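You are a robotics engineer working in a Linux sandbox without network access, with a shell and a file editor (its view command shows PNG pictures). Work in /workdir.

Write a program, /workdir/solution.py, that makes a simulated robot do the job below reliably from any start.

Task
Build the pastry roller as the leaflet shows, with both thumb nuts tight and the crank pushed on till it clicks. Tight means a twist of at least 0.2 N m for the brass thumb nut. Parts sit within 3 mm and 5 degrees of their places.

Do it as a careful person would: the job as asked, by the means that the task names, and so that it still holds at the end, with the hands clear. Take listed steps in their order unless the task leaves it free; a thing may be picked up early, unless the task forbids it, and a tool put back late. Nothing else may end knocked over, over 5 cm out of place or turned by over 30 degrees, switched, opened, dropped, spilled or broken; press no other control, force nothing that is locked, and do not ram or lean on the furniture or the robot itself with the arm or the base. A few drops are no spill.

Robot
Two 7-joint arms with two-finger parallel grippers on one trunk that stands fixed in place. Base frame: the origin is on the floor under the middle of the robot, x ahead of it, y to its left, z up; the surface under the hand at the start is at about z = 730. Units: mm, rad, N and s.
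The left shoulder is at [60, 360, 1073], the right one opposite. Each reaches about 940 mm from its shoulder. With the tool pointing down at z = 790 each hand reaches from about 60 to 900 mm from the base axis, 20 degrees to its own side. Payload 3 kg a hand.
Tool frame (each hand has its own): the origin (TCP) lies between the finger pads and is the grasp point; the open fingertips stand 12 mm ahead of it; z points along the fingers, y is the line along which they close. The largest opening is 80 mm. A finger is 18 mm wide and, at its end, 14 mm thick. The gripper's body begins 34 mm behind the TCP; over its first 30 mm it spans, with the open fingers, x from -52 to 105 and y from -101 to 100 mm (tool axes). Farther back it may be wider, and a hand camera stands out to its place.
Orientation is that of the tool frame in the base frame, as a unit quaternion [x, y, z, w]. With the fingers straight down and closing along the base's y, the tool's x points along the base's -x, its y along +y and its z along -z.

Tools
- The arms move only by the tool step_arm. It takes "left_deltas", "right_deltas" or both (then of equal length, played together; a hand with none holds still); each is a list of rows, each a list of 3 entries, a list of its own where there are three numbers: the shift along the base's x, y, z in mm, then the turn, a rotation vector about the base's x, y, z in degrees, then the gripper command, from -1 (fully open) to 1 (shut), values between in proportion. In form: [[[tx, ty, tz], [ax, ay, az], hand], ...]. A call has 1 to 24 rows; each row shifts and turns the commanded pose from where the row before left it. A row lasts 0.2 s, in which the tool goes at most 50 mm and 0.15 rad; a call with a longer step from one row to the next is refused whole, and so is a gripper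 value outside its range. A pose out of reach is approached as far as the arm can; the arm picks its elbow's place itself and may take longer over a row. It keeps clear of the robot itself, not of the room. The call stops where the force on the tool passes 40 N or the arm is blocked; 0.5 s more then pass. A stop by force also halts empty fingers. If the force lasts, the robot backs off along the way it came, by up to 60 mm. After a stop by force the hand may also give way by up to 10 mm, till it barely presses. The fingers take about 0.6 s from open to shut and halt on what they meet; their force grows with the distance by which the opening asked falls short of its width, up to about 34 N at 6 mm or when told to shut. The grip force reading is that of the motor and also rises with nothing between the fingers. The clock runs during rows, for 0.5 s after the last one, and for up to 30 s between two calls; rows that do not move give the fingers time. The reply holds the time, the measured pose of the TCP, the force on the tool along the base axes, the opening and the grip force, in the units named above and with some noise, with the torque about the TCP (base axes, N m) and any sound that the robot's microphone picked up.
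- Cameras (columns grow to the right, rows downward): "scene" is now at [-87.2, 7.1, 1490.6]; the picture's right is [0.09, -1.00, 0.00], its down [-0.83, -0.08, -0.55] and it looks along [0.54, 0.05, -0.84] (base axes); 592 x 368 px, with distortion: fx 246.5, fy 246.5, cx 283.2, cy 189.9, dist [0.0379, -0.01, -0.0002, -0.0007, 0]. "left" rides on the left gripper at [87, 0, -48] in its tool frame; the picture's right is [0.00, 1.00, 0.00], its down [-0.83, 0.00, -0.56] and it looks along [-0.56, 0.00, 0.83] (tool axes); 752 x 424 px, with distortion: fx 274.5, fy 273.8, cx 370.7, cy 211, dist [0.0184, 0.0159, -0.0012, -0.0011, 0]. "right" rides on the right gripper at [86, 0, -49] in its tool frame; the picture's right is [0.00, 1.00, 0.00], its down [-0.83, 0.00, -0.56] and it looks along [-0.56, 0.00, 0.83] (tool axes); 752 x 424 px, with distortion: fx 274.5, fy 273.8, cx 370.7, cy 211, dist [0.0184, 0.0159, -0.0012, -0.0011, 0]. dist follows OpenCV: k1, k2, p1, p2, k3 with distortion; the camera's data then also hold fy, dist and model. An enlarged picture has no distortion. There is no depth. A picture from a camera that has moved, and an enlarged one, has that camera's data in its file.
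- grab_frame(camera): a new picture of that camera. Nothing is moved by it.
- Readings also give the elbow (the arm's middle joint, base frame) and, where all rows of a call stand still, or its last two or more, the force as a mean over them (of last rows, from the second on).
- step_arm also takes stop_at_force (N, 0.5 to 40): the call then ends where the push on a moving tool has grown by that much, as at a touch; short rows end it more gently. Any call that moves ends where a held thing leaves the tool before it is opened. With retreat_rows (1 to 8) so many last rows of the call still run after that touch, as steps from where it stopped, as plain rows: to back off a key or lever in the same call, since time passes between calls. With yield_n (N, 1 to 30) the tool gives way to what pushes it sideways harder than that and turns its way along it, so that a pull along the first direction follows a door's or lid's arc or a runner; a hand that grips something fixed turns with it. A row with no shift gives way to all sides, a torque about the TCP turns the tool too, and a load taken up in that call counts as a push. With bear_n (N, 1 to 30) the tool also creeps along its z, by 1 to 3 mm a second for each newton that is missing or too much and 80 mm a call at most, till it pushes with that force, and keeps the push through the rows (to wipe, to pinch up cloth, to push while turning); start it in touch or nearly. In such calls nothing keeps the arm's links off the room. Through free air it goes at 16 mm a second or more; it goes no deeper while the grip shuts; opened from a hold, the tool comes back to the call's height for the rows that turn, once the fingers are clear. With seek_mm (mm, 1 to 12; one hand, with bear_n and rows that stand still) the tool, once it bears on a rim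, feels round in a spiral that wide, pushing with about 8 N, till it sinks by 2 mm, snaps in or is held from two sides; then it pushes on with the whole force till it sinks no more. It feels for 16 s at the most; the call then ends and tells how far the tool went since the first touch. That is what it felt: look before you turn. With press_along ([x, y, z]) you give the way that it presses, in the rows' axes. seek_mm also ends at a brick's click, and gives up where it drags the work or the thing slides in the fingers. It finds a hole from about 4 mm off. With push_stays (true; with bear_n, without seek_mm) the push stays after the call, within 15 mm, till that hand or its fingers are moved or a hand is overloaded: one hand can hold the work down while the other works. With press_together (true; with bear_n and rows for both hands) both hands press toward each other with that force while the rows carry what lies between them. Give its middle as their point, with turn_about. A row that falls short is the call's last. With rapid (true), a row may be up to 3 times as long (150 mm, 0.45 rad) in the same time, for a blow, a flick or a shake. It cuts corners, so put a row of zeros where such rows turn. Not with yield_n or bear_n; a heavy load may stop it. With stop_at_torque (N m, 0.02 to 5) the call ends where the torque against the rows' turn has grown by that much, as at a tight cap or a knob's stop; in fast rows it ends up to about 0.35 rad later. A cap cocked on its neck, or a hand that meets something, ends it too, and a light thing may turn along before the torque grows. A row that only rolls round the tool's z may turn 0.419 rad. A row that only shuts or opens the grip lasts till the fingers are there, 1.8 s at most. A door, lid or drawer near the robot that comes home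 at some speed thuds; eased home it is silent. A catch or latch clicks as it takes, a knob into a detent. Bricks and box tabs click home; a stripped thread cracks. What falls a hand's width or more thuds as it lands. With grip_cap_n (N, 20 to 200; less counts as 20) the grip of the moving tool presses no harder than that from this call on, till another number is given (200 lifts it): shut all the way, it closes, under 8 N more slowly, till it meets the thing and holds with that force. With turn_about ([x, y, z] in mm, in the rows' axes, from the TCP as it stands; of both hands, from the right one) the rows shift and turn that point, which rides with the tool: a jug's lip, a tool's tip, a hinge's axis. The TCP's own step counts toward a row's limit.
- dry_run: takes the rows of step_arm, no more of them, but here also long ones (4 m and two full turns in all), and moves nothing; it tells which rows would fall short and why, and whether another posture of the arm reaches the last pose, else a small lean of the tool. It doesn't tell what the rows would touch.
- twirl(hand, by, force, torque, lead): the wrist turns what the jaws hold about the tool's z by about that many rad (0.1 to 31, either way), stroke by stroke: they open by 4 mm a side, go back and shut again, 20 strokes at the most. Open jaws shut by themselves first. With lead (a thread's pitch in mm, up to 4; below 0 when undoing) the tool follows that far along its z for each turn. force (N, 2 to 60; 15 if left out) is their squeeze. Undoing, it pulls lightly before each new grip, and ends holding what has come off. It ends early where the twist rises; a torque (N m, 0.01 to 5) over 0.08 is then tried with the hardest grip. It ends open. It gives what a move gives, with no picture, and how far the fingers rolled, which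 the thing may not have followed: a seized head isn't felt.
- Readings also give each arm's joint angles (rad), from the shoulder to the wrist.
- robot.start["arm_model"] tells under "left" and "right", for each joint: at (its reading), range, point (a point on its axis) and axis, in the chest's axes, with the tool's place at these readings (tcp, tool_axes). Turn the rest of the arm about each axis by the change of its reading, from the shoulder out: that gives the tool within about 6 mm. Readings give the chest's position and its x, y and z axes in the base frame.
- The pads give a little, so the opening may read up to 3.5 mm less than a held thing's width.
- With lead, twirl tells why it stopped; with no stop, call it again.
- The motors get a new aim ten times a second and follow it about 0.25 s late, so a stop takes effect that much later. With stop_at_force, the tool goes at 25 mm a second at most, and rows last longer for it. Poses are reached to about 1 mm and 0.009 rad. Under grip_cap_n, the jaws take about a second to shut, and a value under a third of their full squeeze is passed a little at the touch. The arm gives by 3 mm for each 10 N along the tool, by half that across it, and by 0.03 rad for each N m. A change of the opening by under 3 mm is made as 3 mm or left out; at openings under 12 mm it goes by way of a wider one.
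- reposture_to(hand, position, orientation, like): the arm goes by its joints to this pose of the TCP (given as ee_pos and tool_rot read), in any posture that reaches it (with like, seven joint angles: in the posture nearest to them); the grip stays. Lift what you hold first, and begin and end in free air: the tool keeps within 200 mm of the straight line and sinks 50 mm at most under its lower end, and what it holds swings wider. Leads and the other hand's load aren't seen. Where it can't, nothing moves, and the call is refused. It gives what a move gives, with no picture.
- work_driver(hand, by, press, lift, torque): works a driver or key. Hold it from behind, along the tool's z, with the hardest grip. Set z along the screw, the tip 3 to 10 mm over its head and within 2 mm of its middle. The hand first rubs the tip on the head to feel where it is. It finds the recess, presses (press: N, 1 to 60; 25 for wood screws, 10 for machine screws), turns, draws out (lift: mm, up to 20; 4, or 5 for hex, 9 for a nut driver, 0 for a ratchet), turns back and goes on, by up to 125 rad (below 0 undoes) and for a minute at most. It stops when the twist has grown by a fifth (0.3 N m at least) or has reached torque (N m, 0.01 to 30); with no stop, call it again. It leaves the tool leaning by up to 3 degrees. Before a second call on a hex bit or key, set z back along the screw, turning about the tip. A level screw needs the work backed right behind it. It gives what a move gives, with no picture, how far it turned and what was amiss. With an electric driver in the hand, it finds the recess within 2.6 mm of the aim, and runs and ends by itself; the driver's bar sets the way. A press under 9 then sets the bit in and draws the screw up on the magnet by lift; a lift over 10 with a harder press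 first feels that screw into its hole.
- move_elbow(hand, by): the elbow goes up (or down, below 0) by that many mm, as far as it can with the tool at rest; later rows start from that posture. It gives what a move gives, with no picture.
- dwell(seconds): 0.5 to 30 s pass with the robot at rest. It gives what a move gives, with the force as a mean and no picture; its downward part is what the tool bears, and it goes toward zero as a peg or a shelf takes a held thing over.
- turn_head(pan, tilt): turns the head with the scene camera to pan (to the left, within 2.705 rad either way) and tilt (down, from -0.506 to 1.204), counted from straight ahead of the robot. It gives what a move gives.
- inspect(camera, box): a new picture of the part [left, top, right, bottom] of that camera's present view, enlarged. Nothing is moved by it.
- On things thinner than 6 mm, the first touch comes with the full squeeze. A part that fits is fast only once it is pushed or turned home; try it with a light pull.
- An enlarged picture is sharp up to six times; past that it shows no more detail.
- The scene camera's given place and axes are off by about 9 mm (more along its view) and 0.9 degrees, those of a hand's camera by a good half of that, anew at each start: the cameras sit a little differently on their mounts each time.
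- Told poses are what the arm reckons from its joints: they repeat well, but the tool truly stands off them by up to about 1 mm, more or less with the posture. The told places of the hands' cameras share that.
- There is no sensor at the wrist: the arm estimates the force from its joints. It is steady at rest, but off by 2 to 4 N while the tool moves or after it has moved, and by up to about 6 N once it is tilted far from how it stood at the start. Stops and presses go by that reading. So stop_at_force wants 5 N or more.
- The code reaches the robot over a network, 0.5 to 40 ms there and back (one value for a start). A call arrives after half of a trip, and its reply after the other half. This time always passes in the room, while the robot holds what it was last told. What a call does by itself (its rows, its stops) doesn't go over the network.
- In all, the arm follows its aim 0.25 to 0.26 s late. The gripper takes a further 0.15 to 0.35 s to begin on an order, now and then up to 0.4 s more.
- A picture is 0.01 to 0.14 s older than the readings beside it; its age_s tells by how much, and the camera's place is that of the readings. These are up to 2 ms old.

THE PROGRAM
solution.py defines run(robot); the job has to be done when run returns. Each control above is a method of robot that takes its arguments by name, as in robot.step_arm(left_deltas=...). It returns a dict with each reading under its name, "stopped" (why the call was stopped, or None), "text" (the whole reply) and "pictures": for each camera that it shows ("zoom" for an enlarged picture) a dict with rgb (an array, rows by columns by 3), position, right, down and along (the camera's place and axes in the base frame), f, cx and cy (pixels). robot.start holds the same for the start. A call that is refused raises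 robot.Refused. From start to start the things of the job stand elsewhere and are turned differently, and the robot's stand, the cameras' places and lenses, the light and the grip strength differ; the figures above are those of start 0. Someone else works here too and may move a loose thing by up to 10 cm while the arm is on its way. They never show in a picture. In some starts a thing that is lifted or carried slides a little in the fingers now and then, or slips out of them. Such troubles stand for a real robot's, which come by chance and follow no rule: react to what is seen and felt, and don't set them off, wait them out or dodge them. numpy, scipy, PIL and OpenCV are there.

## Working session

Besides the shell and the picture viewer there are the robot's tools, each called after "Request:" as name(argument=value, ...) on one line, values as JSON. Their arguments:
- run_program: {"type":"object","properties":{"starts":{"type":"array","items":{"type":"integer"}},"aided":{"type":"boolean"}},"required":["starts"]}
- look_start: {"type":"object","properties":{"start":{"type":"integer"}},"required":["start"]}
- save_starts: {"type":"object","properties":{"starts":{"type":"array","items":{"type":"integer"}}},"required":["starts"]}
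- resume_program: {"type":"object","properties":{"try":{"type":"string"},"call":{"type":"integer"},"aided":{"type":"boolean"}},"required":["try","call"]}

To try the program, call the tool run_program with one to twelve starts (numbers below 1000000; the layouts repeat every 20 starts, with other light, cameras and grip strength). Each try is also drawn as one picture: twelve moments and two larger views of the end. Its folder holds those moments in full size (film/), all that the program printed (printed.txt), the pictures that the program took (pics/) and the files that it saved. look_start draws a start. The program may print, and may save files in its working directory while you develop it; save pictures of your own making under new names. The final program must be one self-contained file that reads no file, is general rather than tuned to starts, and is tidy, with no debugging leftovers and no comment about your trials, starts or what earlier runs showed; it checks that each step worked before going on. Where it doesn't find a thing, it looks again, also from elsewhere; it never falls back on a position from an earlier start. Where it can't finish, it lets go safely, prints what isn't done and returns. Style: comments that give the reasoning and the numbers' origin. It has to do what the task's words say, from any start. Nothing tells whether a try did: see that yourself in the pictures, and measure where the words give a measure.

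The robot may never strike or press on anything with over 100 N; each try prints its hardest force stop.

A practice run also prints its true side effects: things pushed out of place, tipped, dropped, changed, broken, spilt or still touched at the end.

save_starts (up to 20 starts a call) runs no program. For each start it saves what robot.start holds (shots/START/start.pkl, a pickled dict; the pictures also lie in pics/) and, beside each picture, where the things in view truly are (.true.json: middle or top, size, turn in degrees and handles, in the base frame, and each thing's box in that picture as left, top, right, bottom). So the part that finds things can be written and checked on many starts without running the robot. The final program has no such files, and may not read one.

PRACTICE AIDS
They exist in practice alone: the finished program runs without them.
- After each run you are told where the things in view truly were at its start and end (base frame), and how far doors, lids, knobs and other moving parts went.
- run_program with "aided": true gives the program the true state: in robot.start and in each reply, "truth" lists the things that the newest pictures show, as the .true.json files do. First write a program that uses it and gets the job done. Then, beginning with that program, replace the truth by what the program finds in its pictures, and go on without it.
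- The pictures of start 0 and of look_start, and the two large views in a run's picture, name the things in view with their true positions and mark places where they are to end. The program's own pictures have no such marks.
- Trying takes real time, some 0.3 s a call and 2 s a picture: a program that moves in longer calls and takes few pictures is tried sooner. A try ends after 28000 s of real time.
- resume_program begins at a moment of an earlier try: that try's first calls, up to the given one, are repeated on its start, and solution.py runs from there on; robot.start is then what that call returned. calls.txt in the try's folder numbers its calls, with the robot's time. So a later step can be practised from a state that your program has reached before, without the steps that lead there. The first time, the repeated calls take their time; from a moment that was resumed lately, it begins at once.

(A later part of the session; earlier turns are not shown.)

View /tmp/m.png

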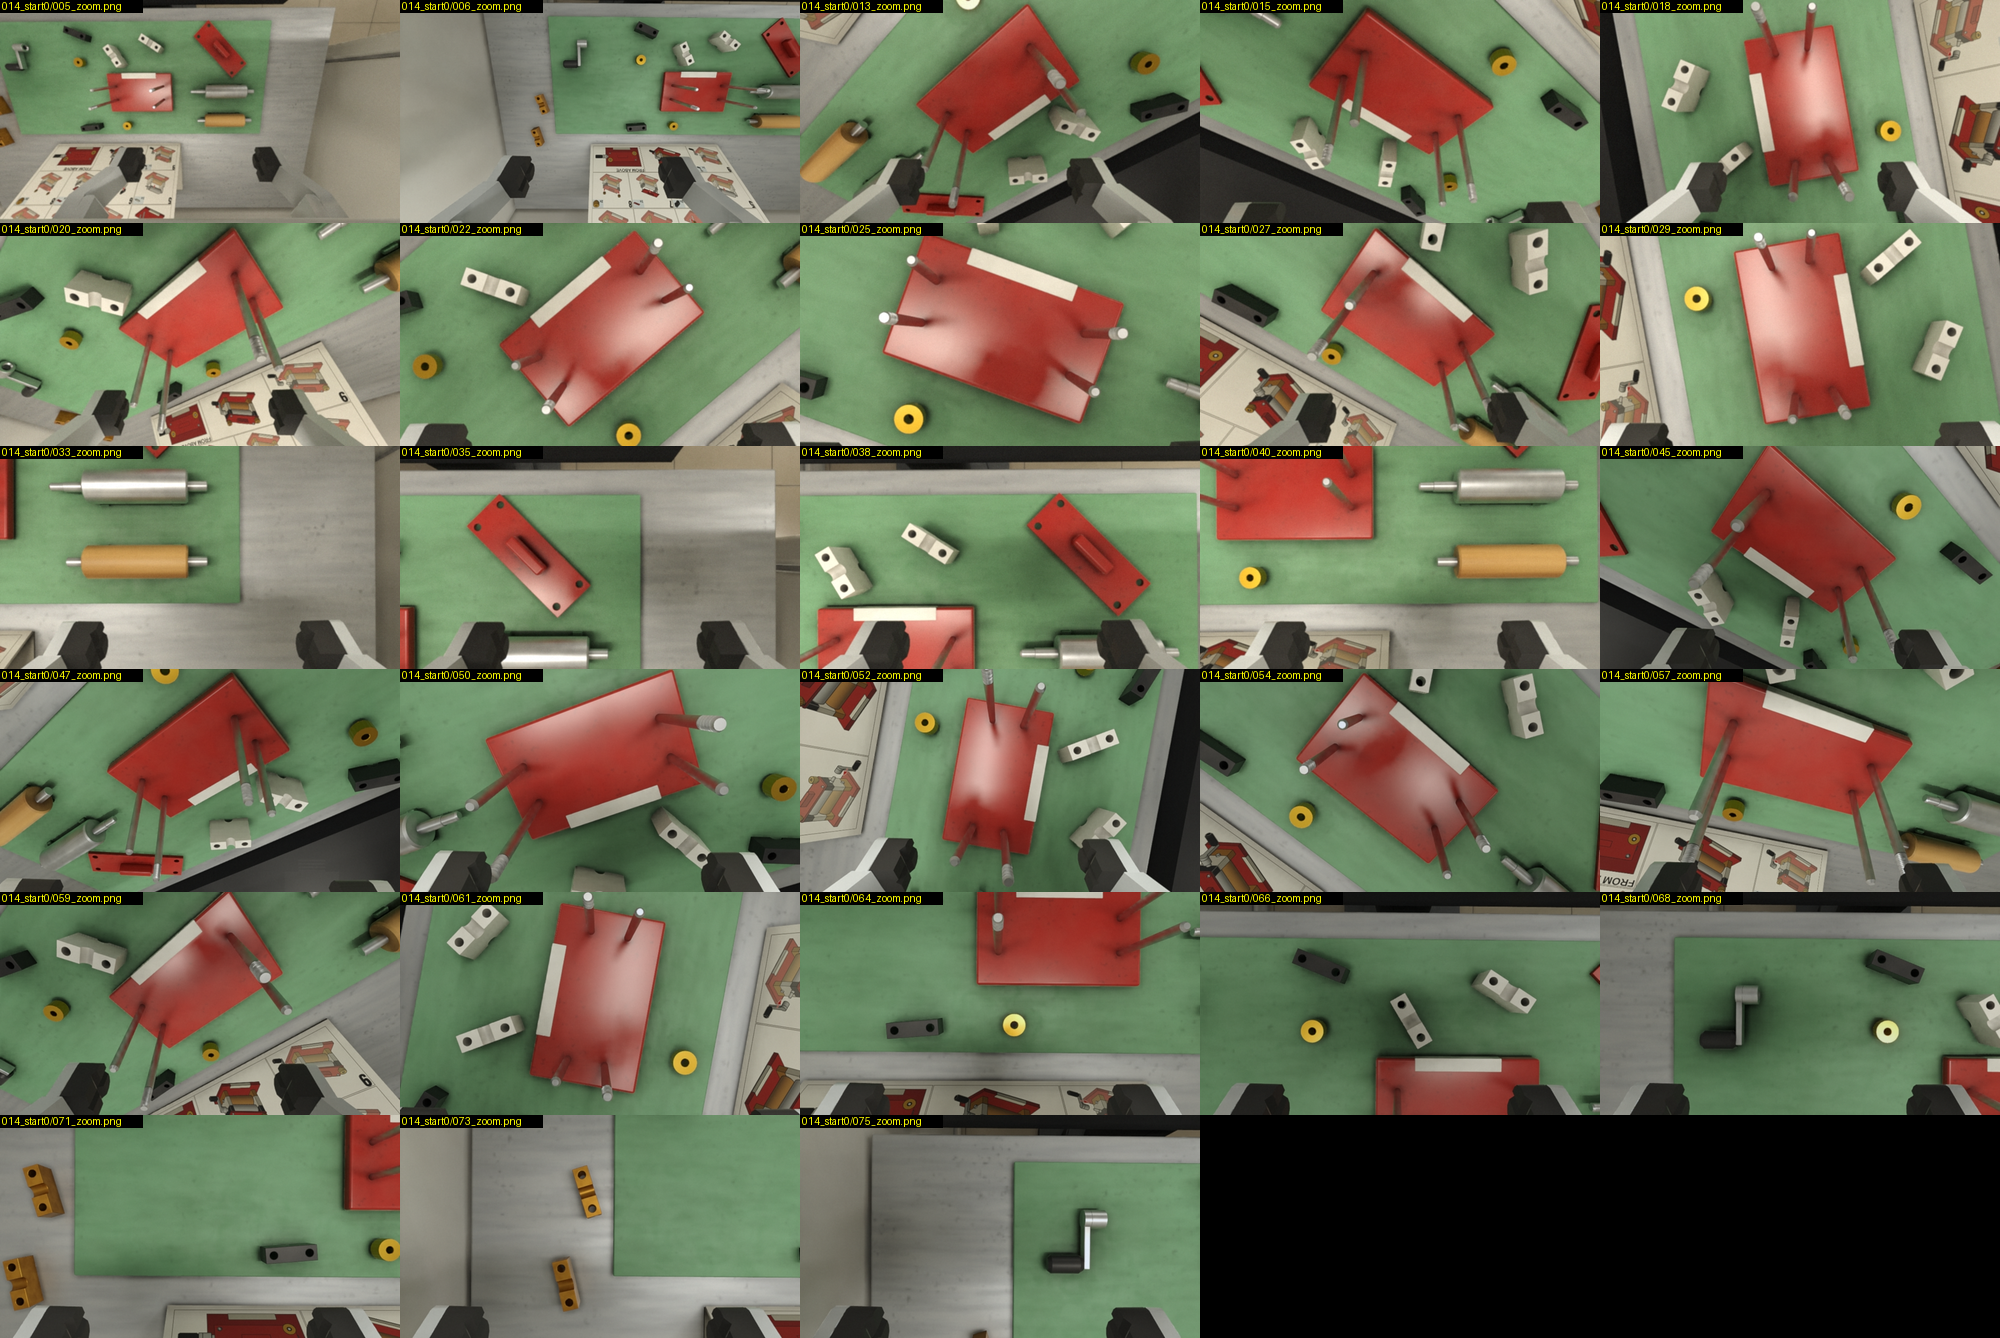

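Request:
run_program(starts=[1,2,3,4,5,6,7,8,9,10,11,12], aided=true)

```text
start 1: the program ran to its end; ended at 75 s after 66 calls; force stops 0; side effects: none; picture: runs/015_start1/film.png
truly, at the start (base frame, mm): bronze seat block middle [500.0, -149.0, 752.0], turned -96.0 degrees; bronze seat block middle [362.0, -189.0, 752.0], turned -126.0 degrees; white spacer block middle [467.0, -425.0, 757.0], turned -168.0 degrees; white spacer block middle [387.0, -35.0, 759.0], turned 154.0 degrees; black cover block middle [344.0, -113.0, 751.0], turned 58.0 degrees; black cover block middle [654.0, -369.0, 751.0], turned -48.0 degrees; wooden roller middle [611.0, 262.0, 758.0], turned -180.0 degrees; steel drive roller middle [521.0, 251.0, 758.0], turned 180.0 degrees; red top plate middle [388.0, 246.0, 750.0], turned 137.0 degrees; brass thumb nut middle [534.0, -398.0, 748.0], turned -144.0 degrees; brass thumb nut middle [386.0, -244.0, 748.0], turned -1.0 degrees; roller crank middle [422.0, -341.0, 749.0], turned 0.0 degrees; roller base middle [525.0, 7.0, 806.0], turned -90.0 degrees; green prep board middle [495.0, -13.0, 737.0], turned -90.0 degrees; roller leaflet middle [791.0, 63.0, 863.0], turned -91.0 degrees
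truly, at the end (base frame, mm): bronze seat block middle [500.0, -149.0, 752.0], turned -96.0 degrees; bronze seat block middle [362.0, -189.0, 752.0], turned -126.0 degrees; white spacer block middle [467.0, -425.0, 757.0], turned -168.0 degrees; white spacer block middle [387.0, -35.0, 759.0], turned 154.0 degrees; black cover block middle [344.0, -113.0, 751.0], turned 58.0 degrees; black cover block middle [654.0, -369.0, 751.0], turned -48.0 degrees; wooden roller middle [611.0, 262.0, 758.0], turned -180.0 degrees; steel drive roller middle [521.0, 251.0, 758.0], turned 180.0 degrees; red top plate middle [388.0, 246.0, 750.0], turned 137.0 degrees; brass thumb nut middle [534.0, -398.0, 748.0], turned -144.0 degrees; brass thumb nut middle [386.0, -244.0, 748.0], turned -1.0 degrees; roller crank middle [422.0, -341.0, 749.0], turned 0.0 degrees
left 20 20 14 14 worst 0.101
right 21 19 16 14 worst 0.101

start 2: the program ran to its end; ended at 76 s after 66 calls; force stops 0; side effects: none; picture: runs/015_start2/film.png
truly, at the start (base frame, mm): bronze seat block middle [637.0, -223.0, 752.0], turned -79.0 degrees; bronze seat block middle [331.0, -295.0, 752.0], turned -44.0 degrees; white spacer block middle [597.0, -370.0, 759.0], turned -73.0 degrees; white spacer block middle [372.0, -54.0, 759.0], turned -67.0 degrees; black cover block middle [494.0, -136.0, 751.0], turned 122.0 degrees; black cover block middle [489.0, -452.0, 743.0], turned -151.0 degrees; wooden roller middle [611.0, 262.0, 758.0], turned -180.0 degrees; steel drive roller middle [521.0, 251.0, 758.0], turned 180.0 degrees; red top plate middle [388.0, 304.0, 750.0], turned -127.0 degrees; brass thumb nut middle [601.0, -125.0, 748.0], turned 128.0 degrees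; brass thumb nut middle [396.0, -134.0, 748.0], turned -29.0 degrees; roller crank middle [422.0, -341.0, 749.0], turned 0.0 degrees; roller leaflet middle [805.0, 45.0, 863.0], turned -88.0 degrees; roller base middle [525.0, 7.0, 806.0], turned -90.0 degrees; green prep board middle [495.0, -13.0, 737.0], turned -90.0 degrees
truly, at the end (base frame, mm): bronze seat block middle [637.0, -223.0, 752.0], turned -79.0 degrees; bronze seat block middle [331.0, -295.0, 752.0], turned -44.0 degrees; white spacer block middle [597.0, -370.0, 759.0], turned -73.0 degrees; white spacer block middle [372.0, -54.0, 759.0], turned -67.0 degrees; black cover block middle [494.0, -136.0, 751.0], turned 122.0 degrees; black cover block middle [489.0, -452.0, 743.0], turned -151.0 degrees; wooden roller middle [611.0, 262.0, 758.0], turned -180.0 degrees; steel drive roller middle [521.0, 251.0, 758.0], turned 180.0 degrees; red top plate middle [388.0, 304.0, 750.0], turned -127.0 degrees; brass thumb nut middle [601.0, -125.0, 748.0], turned 128.0 degrees; brass thumb nut middle [396.0, -134.0, 748.0], turned -29.0 degrees; roller crank middle [422.0, -341.0, 749.0], turned 0.0 degrees
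left 22 20 14 15 worst 0.092
right 22 20 14 13 worst 0.11

start 3: the program ran to its end; ended at 74 s after 65 calls; force stops 0; side effects: none; picture: runs/015_start3/film.png
truly, at the start (base frame, mm): bronze seat block middle [381.0, 33.0, 752.0], turned -176.0 degrees; bronze seat block middle [562.0, -100.0, 752.0], turned -61.0 degrees; white spacer block middle [375.0, 135.0, 759.0], turned 5.0 degrees; white spacer block middle [273.0, -34.0, 757.0], turned 66.0 degrees; black cover block middle [495.0, -98.0, 751.0], turned -178.0 degrees; black cover block middle [294.0, -95.0, 751.0], turned 95.0 degrees; wooden roller middle [561.0, 312.0, 758.0], turned 180.0 degrees; steel drive roller middle [471.0, 301.0, 758.0], turned 180.0 degrees; red top plate middle [317.0, 294.0, 750.0], turned -81.0 degrees; brass thumb nut middle [603.0, -257.0, 748.0], turned 124.0 degrees; brass thumb nut middle [575.0, -316.0, 748.0], turned 131.0 degrees; roller crank middle [371.0, -291.0, 749.0], turned 0.0 degrees; roller leaflet middle [766.0, -3.0, 863.0], turned -93.0 degrees; roller base middle [475.0, 57.0, 806.0], turned -90.0 degrees; green prep board middle [445.0, 37.0, 737.0], turned -90.0 degrees
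truly, at the end (base frame, mm): bronze seat block middle [381.0, 33.0, 752.0], turned -176.0 degrees; bronze seat block middle [562.0, -100.0, 752.0], turned -61.0 degrees; white spacer block middle [375.0, 135.0, 759.0], turned 5.0 degrees; white spacer block middle [273.0, -34.0, 757.0], turned 66.0 degrees; black cover block middle [495.0, -98.0, 751.0], turned -178.0 degrees; black cover block middle [294.0, -95.0, 751.0], turned 95.0 degrees; wooden roller middle [561.0, 312.0, 758.0], turned 180.0 degrees; steel drive roller middle [471.0, 301.0, 758.0], turned 180.0 degrees; red top plate middle [317.0, 294.0, 750.0], turned -81.0 degrees; brass thumb nut middle [603.0, -257.0, 748.0], turned 124.0 degrees; brass thumb nut middle [575.0, -316.0, 748.0], turned 131.0 degrees; roller crank middle [371.0, -291.0, 749.0], turned 0.0 degrees
left 23 20 14 14 worst 0.205
right 22 20 14 13 worst 0.205

start 4: the program ran to its end; ended at 72 s after 65 calls; force stops 0; side effects: none; picture: runs/015_start4/film.png
truly, at the start (base frame, mm): bronze seat block middle [545.0, -9.0, 752.0], turned 148.0 degrees; bronze seat block middle [579.0, -284.0, 749.0], turned -30.0 degrees; white spacer block middle [241.0, -228.0, 759.0], turned -160.0 degrees; white spacer block middle [400.0, -376.0, 759.0], turned 22.0 degrees; black cover block middle [459.0, -299.0, 751.0], turned 119.0 degrees; black cover block middle [414.0, -219.0, 751.0], turned -79.0 degrees; wooden roller middle [511.0, 262.0, 758.0], turned 180.0 degrees; steel drive roller middle [421.0, 251.0, 758.0], turned 180.0 degrees; red top plate middle [292.0, 174.0, 750.0], turned -19.0 degrees; brass thumb nut middle [357.0, -149.0, 748.0], turned 35.0 degrees; brass thumb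 nut middle [247.0, -387.0, 748.0], turned -150.0 degrees; roller crank middle [321.0, -341.0, 749.0], turned 0.0 degrees; roller leaflet middle [718.0, 26.0, 863.0], turned -86.0 degrees; roller base middle [425.0, 7.0, 806.0], turned -90.0 degrees; green prep board middle [395.0, -13.0, 737.0], turned -90.0 degrees
truly, at the end (base frame, mm): bronze seat block middle [545.0, -9.0, 752.0], turned 148.0 degrees; bronze seat block middle [579.0, -284.0, 749.0], turned -30.0 degrees; white spacer block middle [241.0, -228.0, 759.0], turned -160.0 degrees; white spacer block middle [400.0, -376.0, 759.0], turned 22.0 degrees; black cover block middle [459.0, -299.0, 751.0], turned 119.0 degrees; black cover block middle [414.0, -219.0, 751.0], turned -79.0 degrees; wooden roller middle [511.0, 262.0, 758.0], turned 180.0 degrees; steel drive roller middle [421.0, 251.0, 758.0], turned 180.0 degrees; red top plate middle [292.0, 174.0, 750.0], turned -19.0 degrees; brass thumb nut middle [357.0, -149.0, 748.0], turned 35.0 degrees; brass thumb nut middle [247.0, -387.0, 748.0], turned -150.0 degrees; roller crank middle [321.0, -341.0, 749.0], turned 0.0 degrees
left 20 20 14 11 worst 0.093
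right 22 20 16 13 worst 0.093

start 5: the program ran to its end; ended at 79 s after 67 calls; force stops 0; side effects: none; picture: runs/015_start5/film.png
truly, at the start (base frame, mm): bronze seat block middle [443.0, 18.0, 752.0], turned 179.0 degrees; bronze seat block middle [372.0, -116.0, 752.0], turned 40.0 degrees; white spacer block middle [654.0, -293.0, 759.0], turned -127.0 degrees; white spacer block middle [627.0, -111.0, 759.0], turned 142.0 degrees; black cover block middle [337.0, 69.0, 751.0], turned 132.0 degrees; black cover block middle [598.0, -377.0, 749.0], turned 25.0 degrees; wooden roller middle [611.0, 312.0, 758.0], turned 180.0 degrees; steel drive roller middle [521.0, 301.0, 758.0], turned 180.0 degrees; red top plate middle [340.0, 235.0, 750.0], turned 103.0 degrees; brass thumb nut middle [513.0, -407.0, 740.0], turned -39.0 degrees; brass thumb nut middle [357.0, -245.0, 748.0], turned -85.0 degrees; roller crank middle [421.0, -291.0, 749.0], turned 0.0 degrees; roller base middle [525.0, 57.0, 806.0], turned -90.0 degrees; green prep board middle [495.0, 37.0, 737.0], turned -90.0 degrees; roller leaflet middle [806.0, 46.0, 863.0], turned -94.0 degrees
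truly, at the end (base frame, mm): bronze seat block middle [443.0, 18.0, 752.0], turned 179.0 degrees; bronze seat block middle [372.0, -116.0, 752.0], turned 40.0 degrees; white spacer block middle [654.0, -293.0, 759.0], turned -127.0 degrees; white spacer block middle [627.0, -111.0, 759.0], turned 142.0 degrees; black cover block middle [337.0, 69.0, 751.0], turned 132.0 degrees; black cover block middle [598.0, -377.0, 749.0], turned 25.0 degrees; wooden roller middle [611.0, 312.0, 758.0], turned 180.0 degrees; steel drive roller middle [521.0, 301.0, 758.0], turned 180.0 degrees; red top plate middle [340.0, 235.0, 750.0], turned 103.0 degrees; brass thumb nut middle [513.0, -407.0, 740.0], turned -39.0 degrees; brass thumb nut middle [357.0, -245.0, 748.0], turned -85.0 degrees; roller crank middle [421.0, -291.0, 749.0], turned 0.0 degrees
left 24 22 14 14 worst 0.154
right 23 20 16 14 worst 0.154

start 6: the program ran to its end; ended at 76 s after 65 calls; force stops 0; side effects: none; picture: runs/015_start6/film.png
truly, at the start (base frame, mm): bronze seat block middle [579.0, -314.0, 749.0], turned 91.0 degrees; bronze seat block middle [338.0, -93.0, 752.0], turned 6.0 degrees; white spacer block middle [573.0, -379.0, 757.0], turned -147.0 degrees; white spacer block middle [526.0, -209.0, 759.0], turned 15.0 degrees; black cover block middle [232.0, -64.0, 751.0], turned 124.0 degrees; black cover block middle [380.0, -412.0, 751.0], turned 119.0 degrees; wooden roller middle [511.0, 262.0, 758.0], turned 180.0 degrees; steel drive roller middle [421.0, 251.0, 758.0], turned 180.0 degrees; red top plate middle [279.0, 179.0, 750.0], turned -26.0 degrees; brass thumb nut middle [396.0, -137.0, 748.0], turned -61.0 degrees; brass thumb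 nut middle [503.0, -313.0, 748.0], turned 99.0 degrees; roller crank middle [321.0, -341.0, 749.0], turned 0.0 degrees; roller leaflet middle [716.0, 40.0, 863.0], turned -94.0 degrees; roller base middle [425.0, 7.0, 806.0], turned -90.0 degrees; green prep board middle [395.0, -13.0, 737.0], turned -90.0 degrees
truly, at the end (base frame, mm): bronze seat block middle [579.0, -314.0, 749.0], turned 91.0 degrees; bronze seat block middle [338.0, -93.0, 752.0], turned 6.0 degrees; white spacer block middle [573.0, -379.0, 757.0], turned -147.0 degrees; white spacer block middle [526.0, -209.0, 759.0], turned 15.0 degrees; black cover block middle [232.0, -64.0, 751.0], turned 124.0 degrees; black cover block middle [380.0, -412.0, 751.0], turned 119.0 degrees; wooden roller middle [511.0, 262.0, 758.0], turned 180.0 degrees; steel drive roller middle [421.0, 251.0, 758.0], turned 180.0 degrees; red top plate middle [279.0, 179.0, 750.0], turned -26.0 degrees; brass thumb nut middle [396.0, -137.0, 748.0], turned -61.0 degrees; brass thumb nut middle [503.0, -313.0, 748.0], turned 99.0 degrees; roller crank middle [321.0, -341.0, 749.0], turned 0.0 degrees
left 24 21 14 12 worst 0.127
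right 23 20 16 15 worst 0.127

start 7: the program ran to its end; ended at 69 s after 64 calls; force stops 0; side effects: none; picture: runs/015_start7/film.png
truly, at the start (base frame, mm): bronze seat block middle [517.0, -449.0, 752.0], turned 20.0 degrees; bronze seat block middle [392.0, -360.0, 752.0], turned -7.0 degrees; white spacer block middle [302.0, 25.0, 759.0], turned 54.0 degrees; white spacer block middle [429.0, -255.0, 759.0], turned -158.0 degrees; black cover block middle [267.0, -453.0, 751.0], turned 76.0 degrees; black cover block middle [518.0, -58.0, 751.0], turned 31.0 degrees; wooden roller middle [511.0, 212.0, 758.0], turned 180.0 degrees; steel drive roller middle [421.0, 201.0, 758.0], turned 180.0 degrees; red top plate middle [298.0, 164.0, 750.0], turned 46.0 degrees; brass thumb nut middle [320.0, -224.0, 748.0], turned 72.0 degrees; brass thumb nut middle [235.0, -183.0, 748.0], turned 42.0 degrees; roller crank middle [321.0, -391.0, 749.0], turned 0.0 degrees; roller base middle [425.0, -43.0, 806.0], turned -90.0 degrees; green prep board middle [395.0, -63.0, 737.0], turned -90.0 degrees; roller leaflet middle [729.0, -44.0, 863.0], turned -96.0 degrees
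truly, at the end (base frame, mm): bronze seat block middle [517.0, -449.0, 752.0], turned 20.0 degrees; bronze seat block middle [392.0, -360.0, 752.0], turned -7.0 degrees; white spacer block middle [302.0, 25.0, 759.0], turned 54.0 degrees; white spacer block middle [429.0, -255.0, 759.0], turned -158.0 degrees; black cover block middle [267.0, -453.0, 751.0], turned 76.0 degrees; black cover block middle [518.0, -58.0, 751.0], turned 31.0 degrees; wooden roller middle [511.0, 212.0, 758.0], turned 180.0 degrees; steel drive roller middle [421.0, 201.0, 758.0], turned 180.0 degrees; red top plate middle [298.0, 164.0, 750.0], turned 46.0 degrees; brass thumb nut middle [320.0, -224.0, 748.0], turned 72.0 degrees; brass thumb nut middle [235.0, -183.0, 748.0], turned 42.0 degrees; roller crank middle [321.0, -391.0, 749.0], turned 0.0 degrees
left 21 19 13 10 worst 0.081
right 21 18 17 14 worst 0.166

start 8: the program ran to its end; ended at 72 s after 64 calls; force stops 0; side effects: none; picture: runs/015_start8/film.png
truly, at the start (base frame, mm): bronze seat block middle [455.0, -111.0, 752.0], turned -90.0 degrees; bronze seat block middle [357.0, -421.0, 750.0], turned -37.0 degrees; white spacer block middle [547.0, -130.0, 759.0], turned -148.0 degrees; white spacer block middle [552.0, -219.0, 759.0], turned -34.0 degrees; black cover block middle [291.0, -222.0, 751.0], turned -11.0 degrees; black cover block middle [596.0, -43.0, 751.0], turned -171.0 degrees; wooden roller middle [561.0, 262.0, 758.0], turned 180.0 degrees; steel drive roller middle [471.0, 251.0, 758.0], turned 180.0 degrees; red top plate middle [317.0, 188.0, 750.0], turned -61.0 degrees; brass thumb nut middle [534.0, -388.0, 748.0], turned 174.0 degrees; brass thumb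 nut middle [388.0, -222.0, 748.0], turned 120.0 degrees; roller crank middle [371.0, -341.0, 749.0], turned 0.0 degrees; roller leaflet middle [776.0, 20.0, 863.0], turned -88.0 degrees; roller base middle [475.0, 7.0, 806.0], turned -90.0 degrees; green prep board middle [445.0, -13.0, 737.0], turned -90.0 degrees
truly, at the end (base frame, mm): bronze seat block middle [455.0, -111.0, 752.0], turned -90.0 degrees; bronze seat block middle [357.0, -421.0, 750.0], turned -37.0 degrees; white spacer block middle [547.0, -130.0, 759.0], turned -148.0 degrees; white spacer block middle [552.0, -219.0, 759.0], turned -34.0 degrees; black cover block middle [291.0, -222.0, 751.0], turned -11.0 degrees; black cover block middle [596.0, -43.0, 751.0], turned -171.0 degrees; wooden roller middle [561.0, 262.0, 758.0], turned 180.0 degrees; steel drive roller middle [471.0, 251.0, 758.0], turned 180.0 degrees; red top plate middle [317.0, 188.0, 750.0], turned -61.0 degrees; brass thumb nut middle [534.0, -388.0, 748.0], turned 174.0 degrees; brass thumb nut middle [388.0, -222.0, 748.0], turned 120.0 degrees; roller crank middle [371.0, -341.0, 749.0], turned 0.0 degrees
left 21 20 13 11 worst 0.22
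right 21 20 15 13 worst 0.22

start 9: the program crashed; ended at 4 s after 6 calls; force stops 0; side effects: none; picture: runs/015_start9/film.png
truly, at the start (base frame, mm): bronze seat block middle [564.0, -208.0, 752.0], turned -150.0 degrees; bronze seat block middle [821.0, -264.0, 751.0], turned -131.0 degrees; white spacer block middle [780.0, -40.0, 759.0], turned 76.0 degrees; white spacer block middle [500.0, -122.0, 759.0], turned -156.0 degrees; black cover block middle [677.0, -74.0, 751.0], turned -58.0 degrees; black cover block middle [722.0, -368.0, 750.0], turned 53.0 degrees; wooden roller middle [761.0, 312.0, 758.0], turned -180.0 degrees; steel drive roller middle [671.0, 301.0, 758.0], turned 180.0 degrees; red top plate middle [548.0, 36.0, 750.0], turned -83.0 degrees; brass thumb nut middle [489.0, -297.0, 748.0], turned -92.0 degrees; brass thumb nut middle [837.0, -342.0, 743.0], turned 93.0 degrees; roller crank middle [572.0, -291.0, 749.0], turned 0.0 degrees; roller base middle [675.0, 57.0, 806.0], turned -90.0 degrees; green prep board middle [645.0, 37.0, 737.0], turned -90.0 degrees
truly, at the end (base frame, mm): bronze seat block middle [564.0, -208.0, 752.0], turned -150.0 degrees; bronze seat block middle [821.0, -264.0, 751.0], turned -131.0 degrees; white spacer block middle [780.0, -40.0, 759.0], turned 76.0 degrees; white spacer block middle [500.0, -122.0, 759.0], turned -156.0 degrees; black cover block middle [677.0, -74.0, 751.0], turned -58.0 degrees; black cover block middle [722.0, -368.0, 750.0], turned 53.0 degrees; wooden roller middle [761.0, 312.0, 758.0], turned -180.0 degrees; steel drive roller middle [671.0, 301.0, 758.0], turned 180.0 degrees; red top plate middle [548.0, 36.0, 750.0], turned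 -83.0 degrees; brass thumb nut middle [489.0, -297.0, 748.0], turned -92.0 degrees; brass thumb nut middle [837.0, -342.0, 743.0], turned 93.0 degrees; roller crank middle [572.0, -291.0, 749.0], turned 0.0 degrees
Traceback (most recent call last):
  File "solution.py", line 832, in run
    l=T['roller leaflet']; world.leaflet=frame((*l['centre'][:2],730),turn(Z,l['yaw']+90))@frame((-96.5,0,0))
      ~^^^^^^^^^^^^^^^^^^
KeyError: 'roller leaflet'

start 10: the program ran to its end; ended at 69 s after 64 calls; force stops 0; side effects: none; picture: runs/015_start10/film.png
truly, at the start (base frame, mm): bronze seat block middle [469.0, 39.0, 752.0], turned -1.0 degrees; bronze seat block middle [485.0, -211.0, 752.0], turned -67.0 degrees; white spacer block middle [655.0, -200.0, 759.0], turned -4.0 degrees; white spacer block middle [398.0, -231.0, 759.0], turned 98.0 degrees; black cover block middle [563.0, -107.0, 751.0], turned -102.0 degrees; black cover block middle [575.0, -309.0, 751.0], turned 101.0 degrees; wooden roller middle [661.0, 312.0, 758.0], turned -180.0 degrees; steel drive roller middle [571.0, 301.0, 758.0], turned 180.0 degrees; red top plate middle [389.0, 179.0, 750.0], turned -80.0 degrees; brass thumb nut middle [391.0, -317.0, 748.0], turned 11.0 degrees; brass thumb nut middle [357.0, -171.0, 743.0], turned -90.0 degrees; roller crank middle [472.0, -291.0, 749.0], turned 0.0 degrees; roller base middle [575.0, 57.0, 806.0], turned -90.0 degrees; green prep board middle [545.0, 37.0, 737.0], turned -90.0 degrees; roller leaflet middle [863.0, 130.0, 863.0], turned -90.0 degrees
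truly, at the end (base frame, mm): bronze seat block middle [469.0, 39.0, 752.0], turned -1.0 degrees; bronze seat block middle [485.0, -211.0, 752.0], turned -67.0 degrees; white spacer block middle [655.0, -200.0, 759.0], turned -4.0 degrees; white spacer block middle [398.0, -231.0, 759.0], turned 98.0 degrees; black cover block middle [563.0, -107.0, 751.0], turned -102.0 degrees; black cover block middle [575.0, -309.0, 751.0], turned 101.0 degrees; wooden roller middle [661.0, 312.0, 758.0], turned -180.0 degrees; steel drive roller middle [571.0, 301.0, 758.0], turned 180.0 degrees; red top plate middle [389.0, 179.0, 750.0], turned -80.0 degrees; brass thumb nut middle [391.0, -317.0, 748.0], turned 11.0 degrees; brass thumb nut middle [357.0, -171.0, 743.0], turned -90.0 degrees; roller crank middle [472.0, -291.0, 749.0], turned 0.0 degrees
left 20 18 11 11 worst 0.097
right 22 20 13 12 worst 0.159

start 11: the program ran to its end; ended at 76 s after 67 calls; force stops 0; side effects: none; picture: runs/015_start11/film.png
truly, at the start (base frame, mm): bronze seat block middle [736.0, -87.0, 752.0], turned -38.0 degrees; bronze seat block middle [722.0, -6.0, 752.0], turned 45.0 degrees; white spacer block middle [608.0, -401.0, 759.0], turned 87.0 degrees; white spacer block middle [497.0, -152.0, 759.0], turned 160.0 degrees; black cover block middle [424.0, -35.0, 749.0], turned 65.0 degrees; black cover block middle [608.0, -332.0, 751.0], turned -56.0 degrees; wooden roller middle [711.0, 262.0, 758.0], turned 180.0 degrees; steel drive roller middle [621.0, 251.0, 758.0], turned 180.0 degrees; red top plate middle [495.0, 329.0, 750.0], turned -112.0 degrees; brass thumb nut middle [435.0, -312.0, 748.0], turned 52.0 degrees; brass thumb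 nut middle [758.0, -362.0, 748.0], turned -20.0 degrees; roller crank middle [521.0, -341.0, 749.0], turned 0.0 degrees; roller base middle [625.0, 7.0, 806.0], turned -90.0 degrees; green prep board middle [595.0, -13.0, 737.0], turned -90.0 degrees; roller leaflet middle [908.0, -63.0, 863.0], turned -88.0 degrees
truly, at the end (base frame, mm): bronze seat block middle [736.0, -87.0, 752.0], turned -38.0 degrees; bronze seat block middle [722.0, -6.0, 752.0], turned 45.0 degrees; white spacer block middle [608.0, -401.0, 759.0], turned 87.0 degrees; white spacer block middle [497.0, -152.0, 759.0], turned 160.0 degrees; black cover block middle [424.0, -35.0, 749.0], turned 65.0 degrees; black cover block middle [608.0, -332.0, 751.0], turned -56.0 degrees; wooden roller middle [711.0, 262.0, 758.0], turned 180.0 degrees; steel drive roller middle [621.0, 251.0, 758.0], turned 180.0 degrees; red top plate middle [495.0, 329.0, 750.0], turned -112.0 degrees; brass thumb nut middle [435.0, -312.0, 748.0], turned 52.0 degrees; brass thumb nut middle [758.0, -362.0, 748.0], turned -20.0 degrees; roller crank middle [521.0, -341.0, 749.0], turned 0.0 degrees
left 22 20 13 14 worst 0.054
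right 23 20 17 14 worst 0.054

start 12: the program ran to its end; ended at 71 s after 65 calls; force stops 0; side effects: none; picture: runs/015_start12/film.png
truly, at the start (base frame, mm): bronze seat block middle [456.0, -246.0, 752.0], turned -101.0 degrees; bronze seat block middle [287.0, -116.0, 752.0], turned 82.0 degrees; white spacer block middle [513.0, -409.0, 751.0], turned 88.0 degrees; white spacer block middle [266.0, -50.0, 759.0], turned -164.0 degrees; black cover block middle [361.0, -161.0, 751.0], turned 111.0 degrees; black cover block middle [204.0, -121.0, 739.0], turned 173.0 degrees; wooden roller middle [511.0, 312.0, 758.0], turned 180.0 degrees; steel drive roller middle [421.0, 301.0, 758.0], turned 180.0 degrees; red top plate middle [253.0, 223.0, 750.0], turned -101.0 degrees; brass thumb nut middle [241.0, -227.0, 748.0], turned 170.0 degrees; brass thumb nut middle [530.0, -36.0, 748.0], turned -135.0 degrees; roller crank middle [321.0, -291.0, 749.0], turned 0.0 degrees; roller base middle [425.0, 57.0, 806.0], turned -90.0 degrees; roller leaflet middle [714.0, 22.0, 863.0], turned -93.0 degrees; green prep board middle [395.0, 37.0, 737.0], turned -90.0 degrees
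truly, at the end (base frame, mm): bronze seat block middle [456.0, -246.0, 752.0], turned -101.0 degrees; bronze seat block middle [287.0, -116.0, 752.0], turned 82.0 degrees; white spacer block middle [513.0, -409.0, 751.0], turned 88.0 degrees; white spacer block middle [266.0, -50.0, 759.0], turned -164.0 degrees; black cover block middle [361.0, -161.0, 751.0], turned 111.0 degrees; black cover block middle [204.0, -121.0, 739.0], turned 173.0 degrees; wooden roller middle [511.0, 312.0, 758.0], turned 180.0 degrees; steel drive roller middle [421.0, 301.0, 758.0], turned 180.0 degrees; red top plate middle [253.0, 223.0, 750.0], turned -101.0 degrees; brass thumb nut middle [241.0, -227.0, 748.0], turned 170.0 degrees; brass thumb nut middle [530.0, -36.0, 748.0], turned -135.0 degrees; roller crank middle [321.0, -291.0, 749.0], turned 0.0 degrees
left 21 20 13 12 worst 0.125
right 22 18 14 14 worst 0.125
```

```bash
cd /workdir && ls && ls src dev && wc -l src/*.py && cat src/10_geometry.py
```

```text
dev
pics
runs
shots
solution.py
src
start0
dev:
build.py
h0.py
h1.py
ikfit.py
layouts.py
measure.py
mont.py
shapefit.py
shapes2.py
t_arm.py
util.py
x_collect.py

src:
10_geometry.py
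20_things.py
30_fit.py
45_world.py
50_arm.py
60_hand.py
  179 src/10_geometry.py
  147 src/20_things.py
  139 src/30_fit.py
   78 src/45_world.py
   75 src/50_arm.py
  186 src/60_hand.py
  804 total
import itertools
import math

import cv2
import numpy as np
from scipy.spatial.transform import Rotation

# ---------------------------------------------------------------- frames

X, Y, Z = np.eye(3)


def unit(v):
    return v / np.linalg.norm(v, axis=-1, keepdims=True)


def spin(rotvec):
    return cv2.Rodrigues(np.asarray(rotvec, float))[0]


def turn(axis, degrees):
    return spin(np.asarray(axis) * math.radians(degrees))


def rotvec(R):
    return Rotation.from_matrix(R).as_rotvec()


def angle(a, b):
    """Degrees between two directions."""
    return math.degrees(math.atan2(np.linalg.norm(np.cross(a, b)), np.dot(a, b)))


def frame(p=(0, 0, 0), R=np.eye(3)):
    T = np.eye(4)
    T[:3, :3], T[:3, 3] = R, p
    return T


def inverse(T):
    return np.linalg.inv(T)


def carry(T, points):
    """Points moved by a pose; a stack of poses gives a stack of results."""
    shift = T[:3, 3] if T.ndim == 2 else T[:, None, :3, 3]
    return np.asarray(points, float) @ np.swapaxes(T[..., :3, :3], -1, -2) + shift


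def shifted(T, by):
    """A pose moved without turning; stacks of poses or of shifts give a stack."""
    by = np.asarray(by, float)
    out = T + np.zeros(by.shape[:-1] + (4, 4))
    out[..., :3, 3] += by
    return out


def lean_of(tools):
    """Degrees by which tools point away from straight down."""
    return np.degrees(np.arccos(np.clip(-tools[..., 2, 2], -1, 1)))


def downward(yaw, lean=0.0):
    """A tool that points down; a lean above 0 raises the side with the camera."""
    return turn(Z, yaw) @ turn(Y, lean) @ np.diag([-1.0, 1.0, -1.0])


def heading(v):
    return math.degrees(math.atan2(v[1], v[0]))


def span(a, b, step):
    """Evenly spaced values from a to b, both ends included, at most a step apart."""
    return np.linspace(a, b, max(2, math.ceil(np.linalg.norm(np.subtract(b, a)) / step) + 1))


# ---------------------------------------------------------------- solids


class Box:
    def __init__(self, x, y, z):
        self.low, self.high = np.array([x, y, z], float).T

    def distance(self, p):
        d = np.abs(p - (self.low + self.high) / 2) - (self.high - self.low) / 2
        return np.linalg.norm(np.maximum(d, 0), axis=-1) + np.minimum(d.max(-1), 0)

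    def hides(self, p, ray):
        """Whether the solid lies between each point p and p + ray."""
        ray = np.where(np.abs(ray) < 1e-9, 1e-9, ray)
        a, b = (self.low + 0.1 - p) / ray, (self.high - 0.1 - p) / ray
        return np.maximum(np.minimum(a, b).max(1), 0) < np.minimum(np.maximum(a, b).min(1), 1)

    def corners(self):
        return np.array(list(itertools.product(*zip(self.low, self.high))))

    def edges(self, step):
        return [line(a, b, step) for a, b in itertools.combinations(self.corners(), 2) if np.count_nonzero(a - b) == 1]

    def skin(self, step):
        grid = np.array(list(itertools.product(*(span(a, b, step) for a, b in zip(self.low, self.high)))))
        return grid[self.distance(grid) > -1e-6]


class Cylinder:
    """Runs along coordinate axis number k, through the point at, from ends[0] to ends[1]."""

    def __init__(self, k, at, radius, ends):
        self.k, self.radius, self.ends = k, radius, sorted(ends)
        self.axis = np.eye(3)[k]
        self.at = np.array(at, float) * (1 - self.axis)

    def distance(self, p):
        d = np.stack([np.linalg.norm((p - self.at) * (1 - self.axis), axis=-1) - self.radius,
                      np.maximum(self.ends[0] - p[..., self.k], p[..., self.k] - self.ends[1])], -1)
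        return np.linalg.norm(np.maximum(d, 0), axis=-1) + np.minimum(d.max(-1), 0)

    def hides(self, p, ray):
        o, d = (p - self.at) * (1 - self.axis), ray * (1 - self.axis)
        a, b = (d * d).sum(1) + 1e-9, (o * d).sum(1)
        root = np.sqrt(np.maximum(b * b - a * ((o * o).sum(1) - (self.radius - 0.1) ** 2), 0))
        along = np.where(np.abs(ray[:, self.k]) < 1e-9, 1e-9, ray[:, self.k])
        s, t = (self.ends[0] + 0.1 - p[:, self.k]) / along, (self.ends[1] - 0.1 - p[:, self.k]) / along
        enter = np.maximum(np.maximum((-b - root) / a, np.minimum(s, t)), 0)
        return enter < np.minimum(np.minimum((root - b) / a, np.maximum(s, t)), 1)

    def rim(self, where, step, radius=None):
        return circle(self.at + where * self.axis, self.k, radius or self.radius, step)

    def edges(self, step):
        return [self.rim(end, step) for end in self.ends]

    def outline(self, eye, step):
        """The two lines along which the eye sees the round side end."""
        out = (eye - self.at) * (1 - self.axis)
        cos = self.radius / max(np.linalg.norm(out), self.radius + 1e-6)
        out = unit(out + 1e-9 * (1 - self.axis))
        feet = [self.at + self.radius * (cos * out + s * math.sqrt(1 - cos ** 2) * np.cross(self.axis, out)) for s in (-1, 1)]
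        return [line(f + self.ends[0] * self.axis, f + self.ends[1] * self.axis, step) for f in feet]

    def skin(self, step):
        return np.vstack([self.rim(where, step)[:, :3] for where in span(*self.ends, step)])


def line(a, b, step):
    """Rows of point and tangent along a straight edge."""
    a, b = np.array(a, float), np.array(b, float)
    n = max(1, round(np.linalg.norm(b - a) / step))
    return np.hstack([a + np.outer((np.arange(n) + 0.5) / n, b - a), np.tile(unit(b - a), (n, 1))])


def circle(centre, k, radius, step):
    u, v = np.eye(3)[(k + 1) % 3], np.eye(3)[(k + 2) % 3]
    t = np.linspace(0, 2 * np.pi, 4 * max(3, round(np.pi * radius / step / 2)), endpoint=False)[:, None]
    return np.hstack([centre + radius * (np.cos(t) * u + np.sin(t) * v), np.cos(t) * v - np.sin(t) * u])


class Shape:
    """Solids less cuts, with the edges that a camera sees of them; marks are further edges."""

    def __init__(self, solids, cuts=(), marks=(), step=2.0):
        self.solids, self.cuts, self.step = list(solids), list(cuts), step
        sharp = np.vstack([e for s in self.solids + self.cuts for e in s.edges(step)])
        self.sharp = np.vstack([sharp[np.abs(self.distance(sharp[:, :3])) < 0.05], *marks])
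        self.skin = np.vstack([s.skin(max(5.0, 1.5 * step)) for s in self.solids])
        self.radius = np.linalg.norm(self.skin, axis=1).max()

    def distance(self, p):
        d = np.min([s.distance(p) for s in self.solids], 0)
        return np.max([d] + [-c.distance(p) for c in self.cuts], 0)

    def hides(self, p, eye):
        return np.any([s.hides(p, eye - p) for s in self.solids], 0)

    def seen_from(self, eye):
        round_sides = [e for s in self.solids if isinstance(s, Cylinder) for e in s.outline(eye, self.step)]
        edges = np.vstack([self.sharp, *round_sides])
        return edges[~self.hides(edges[:, :3], eye)]
```

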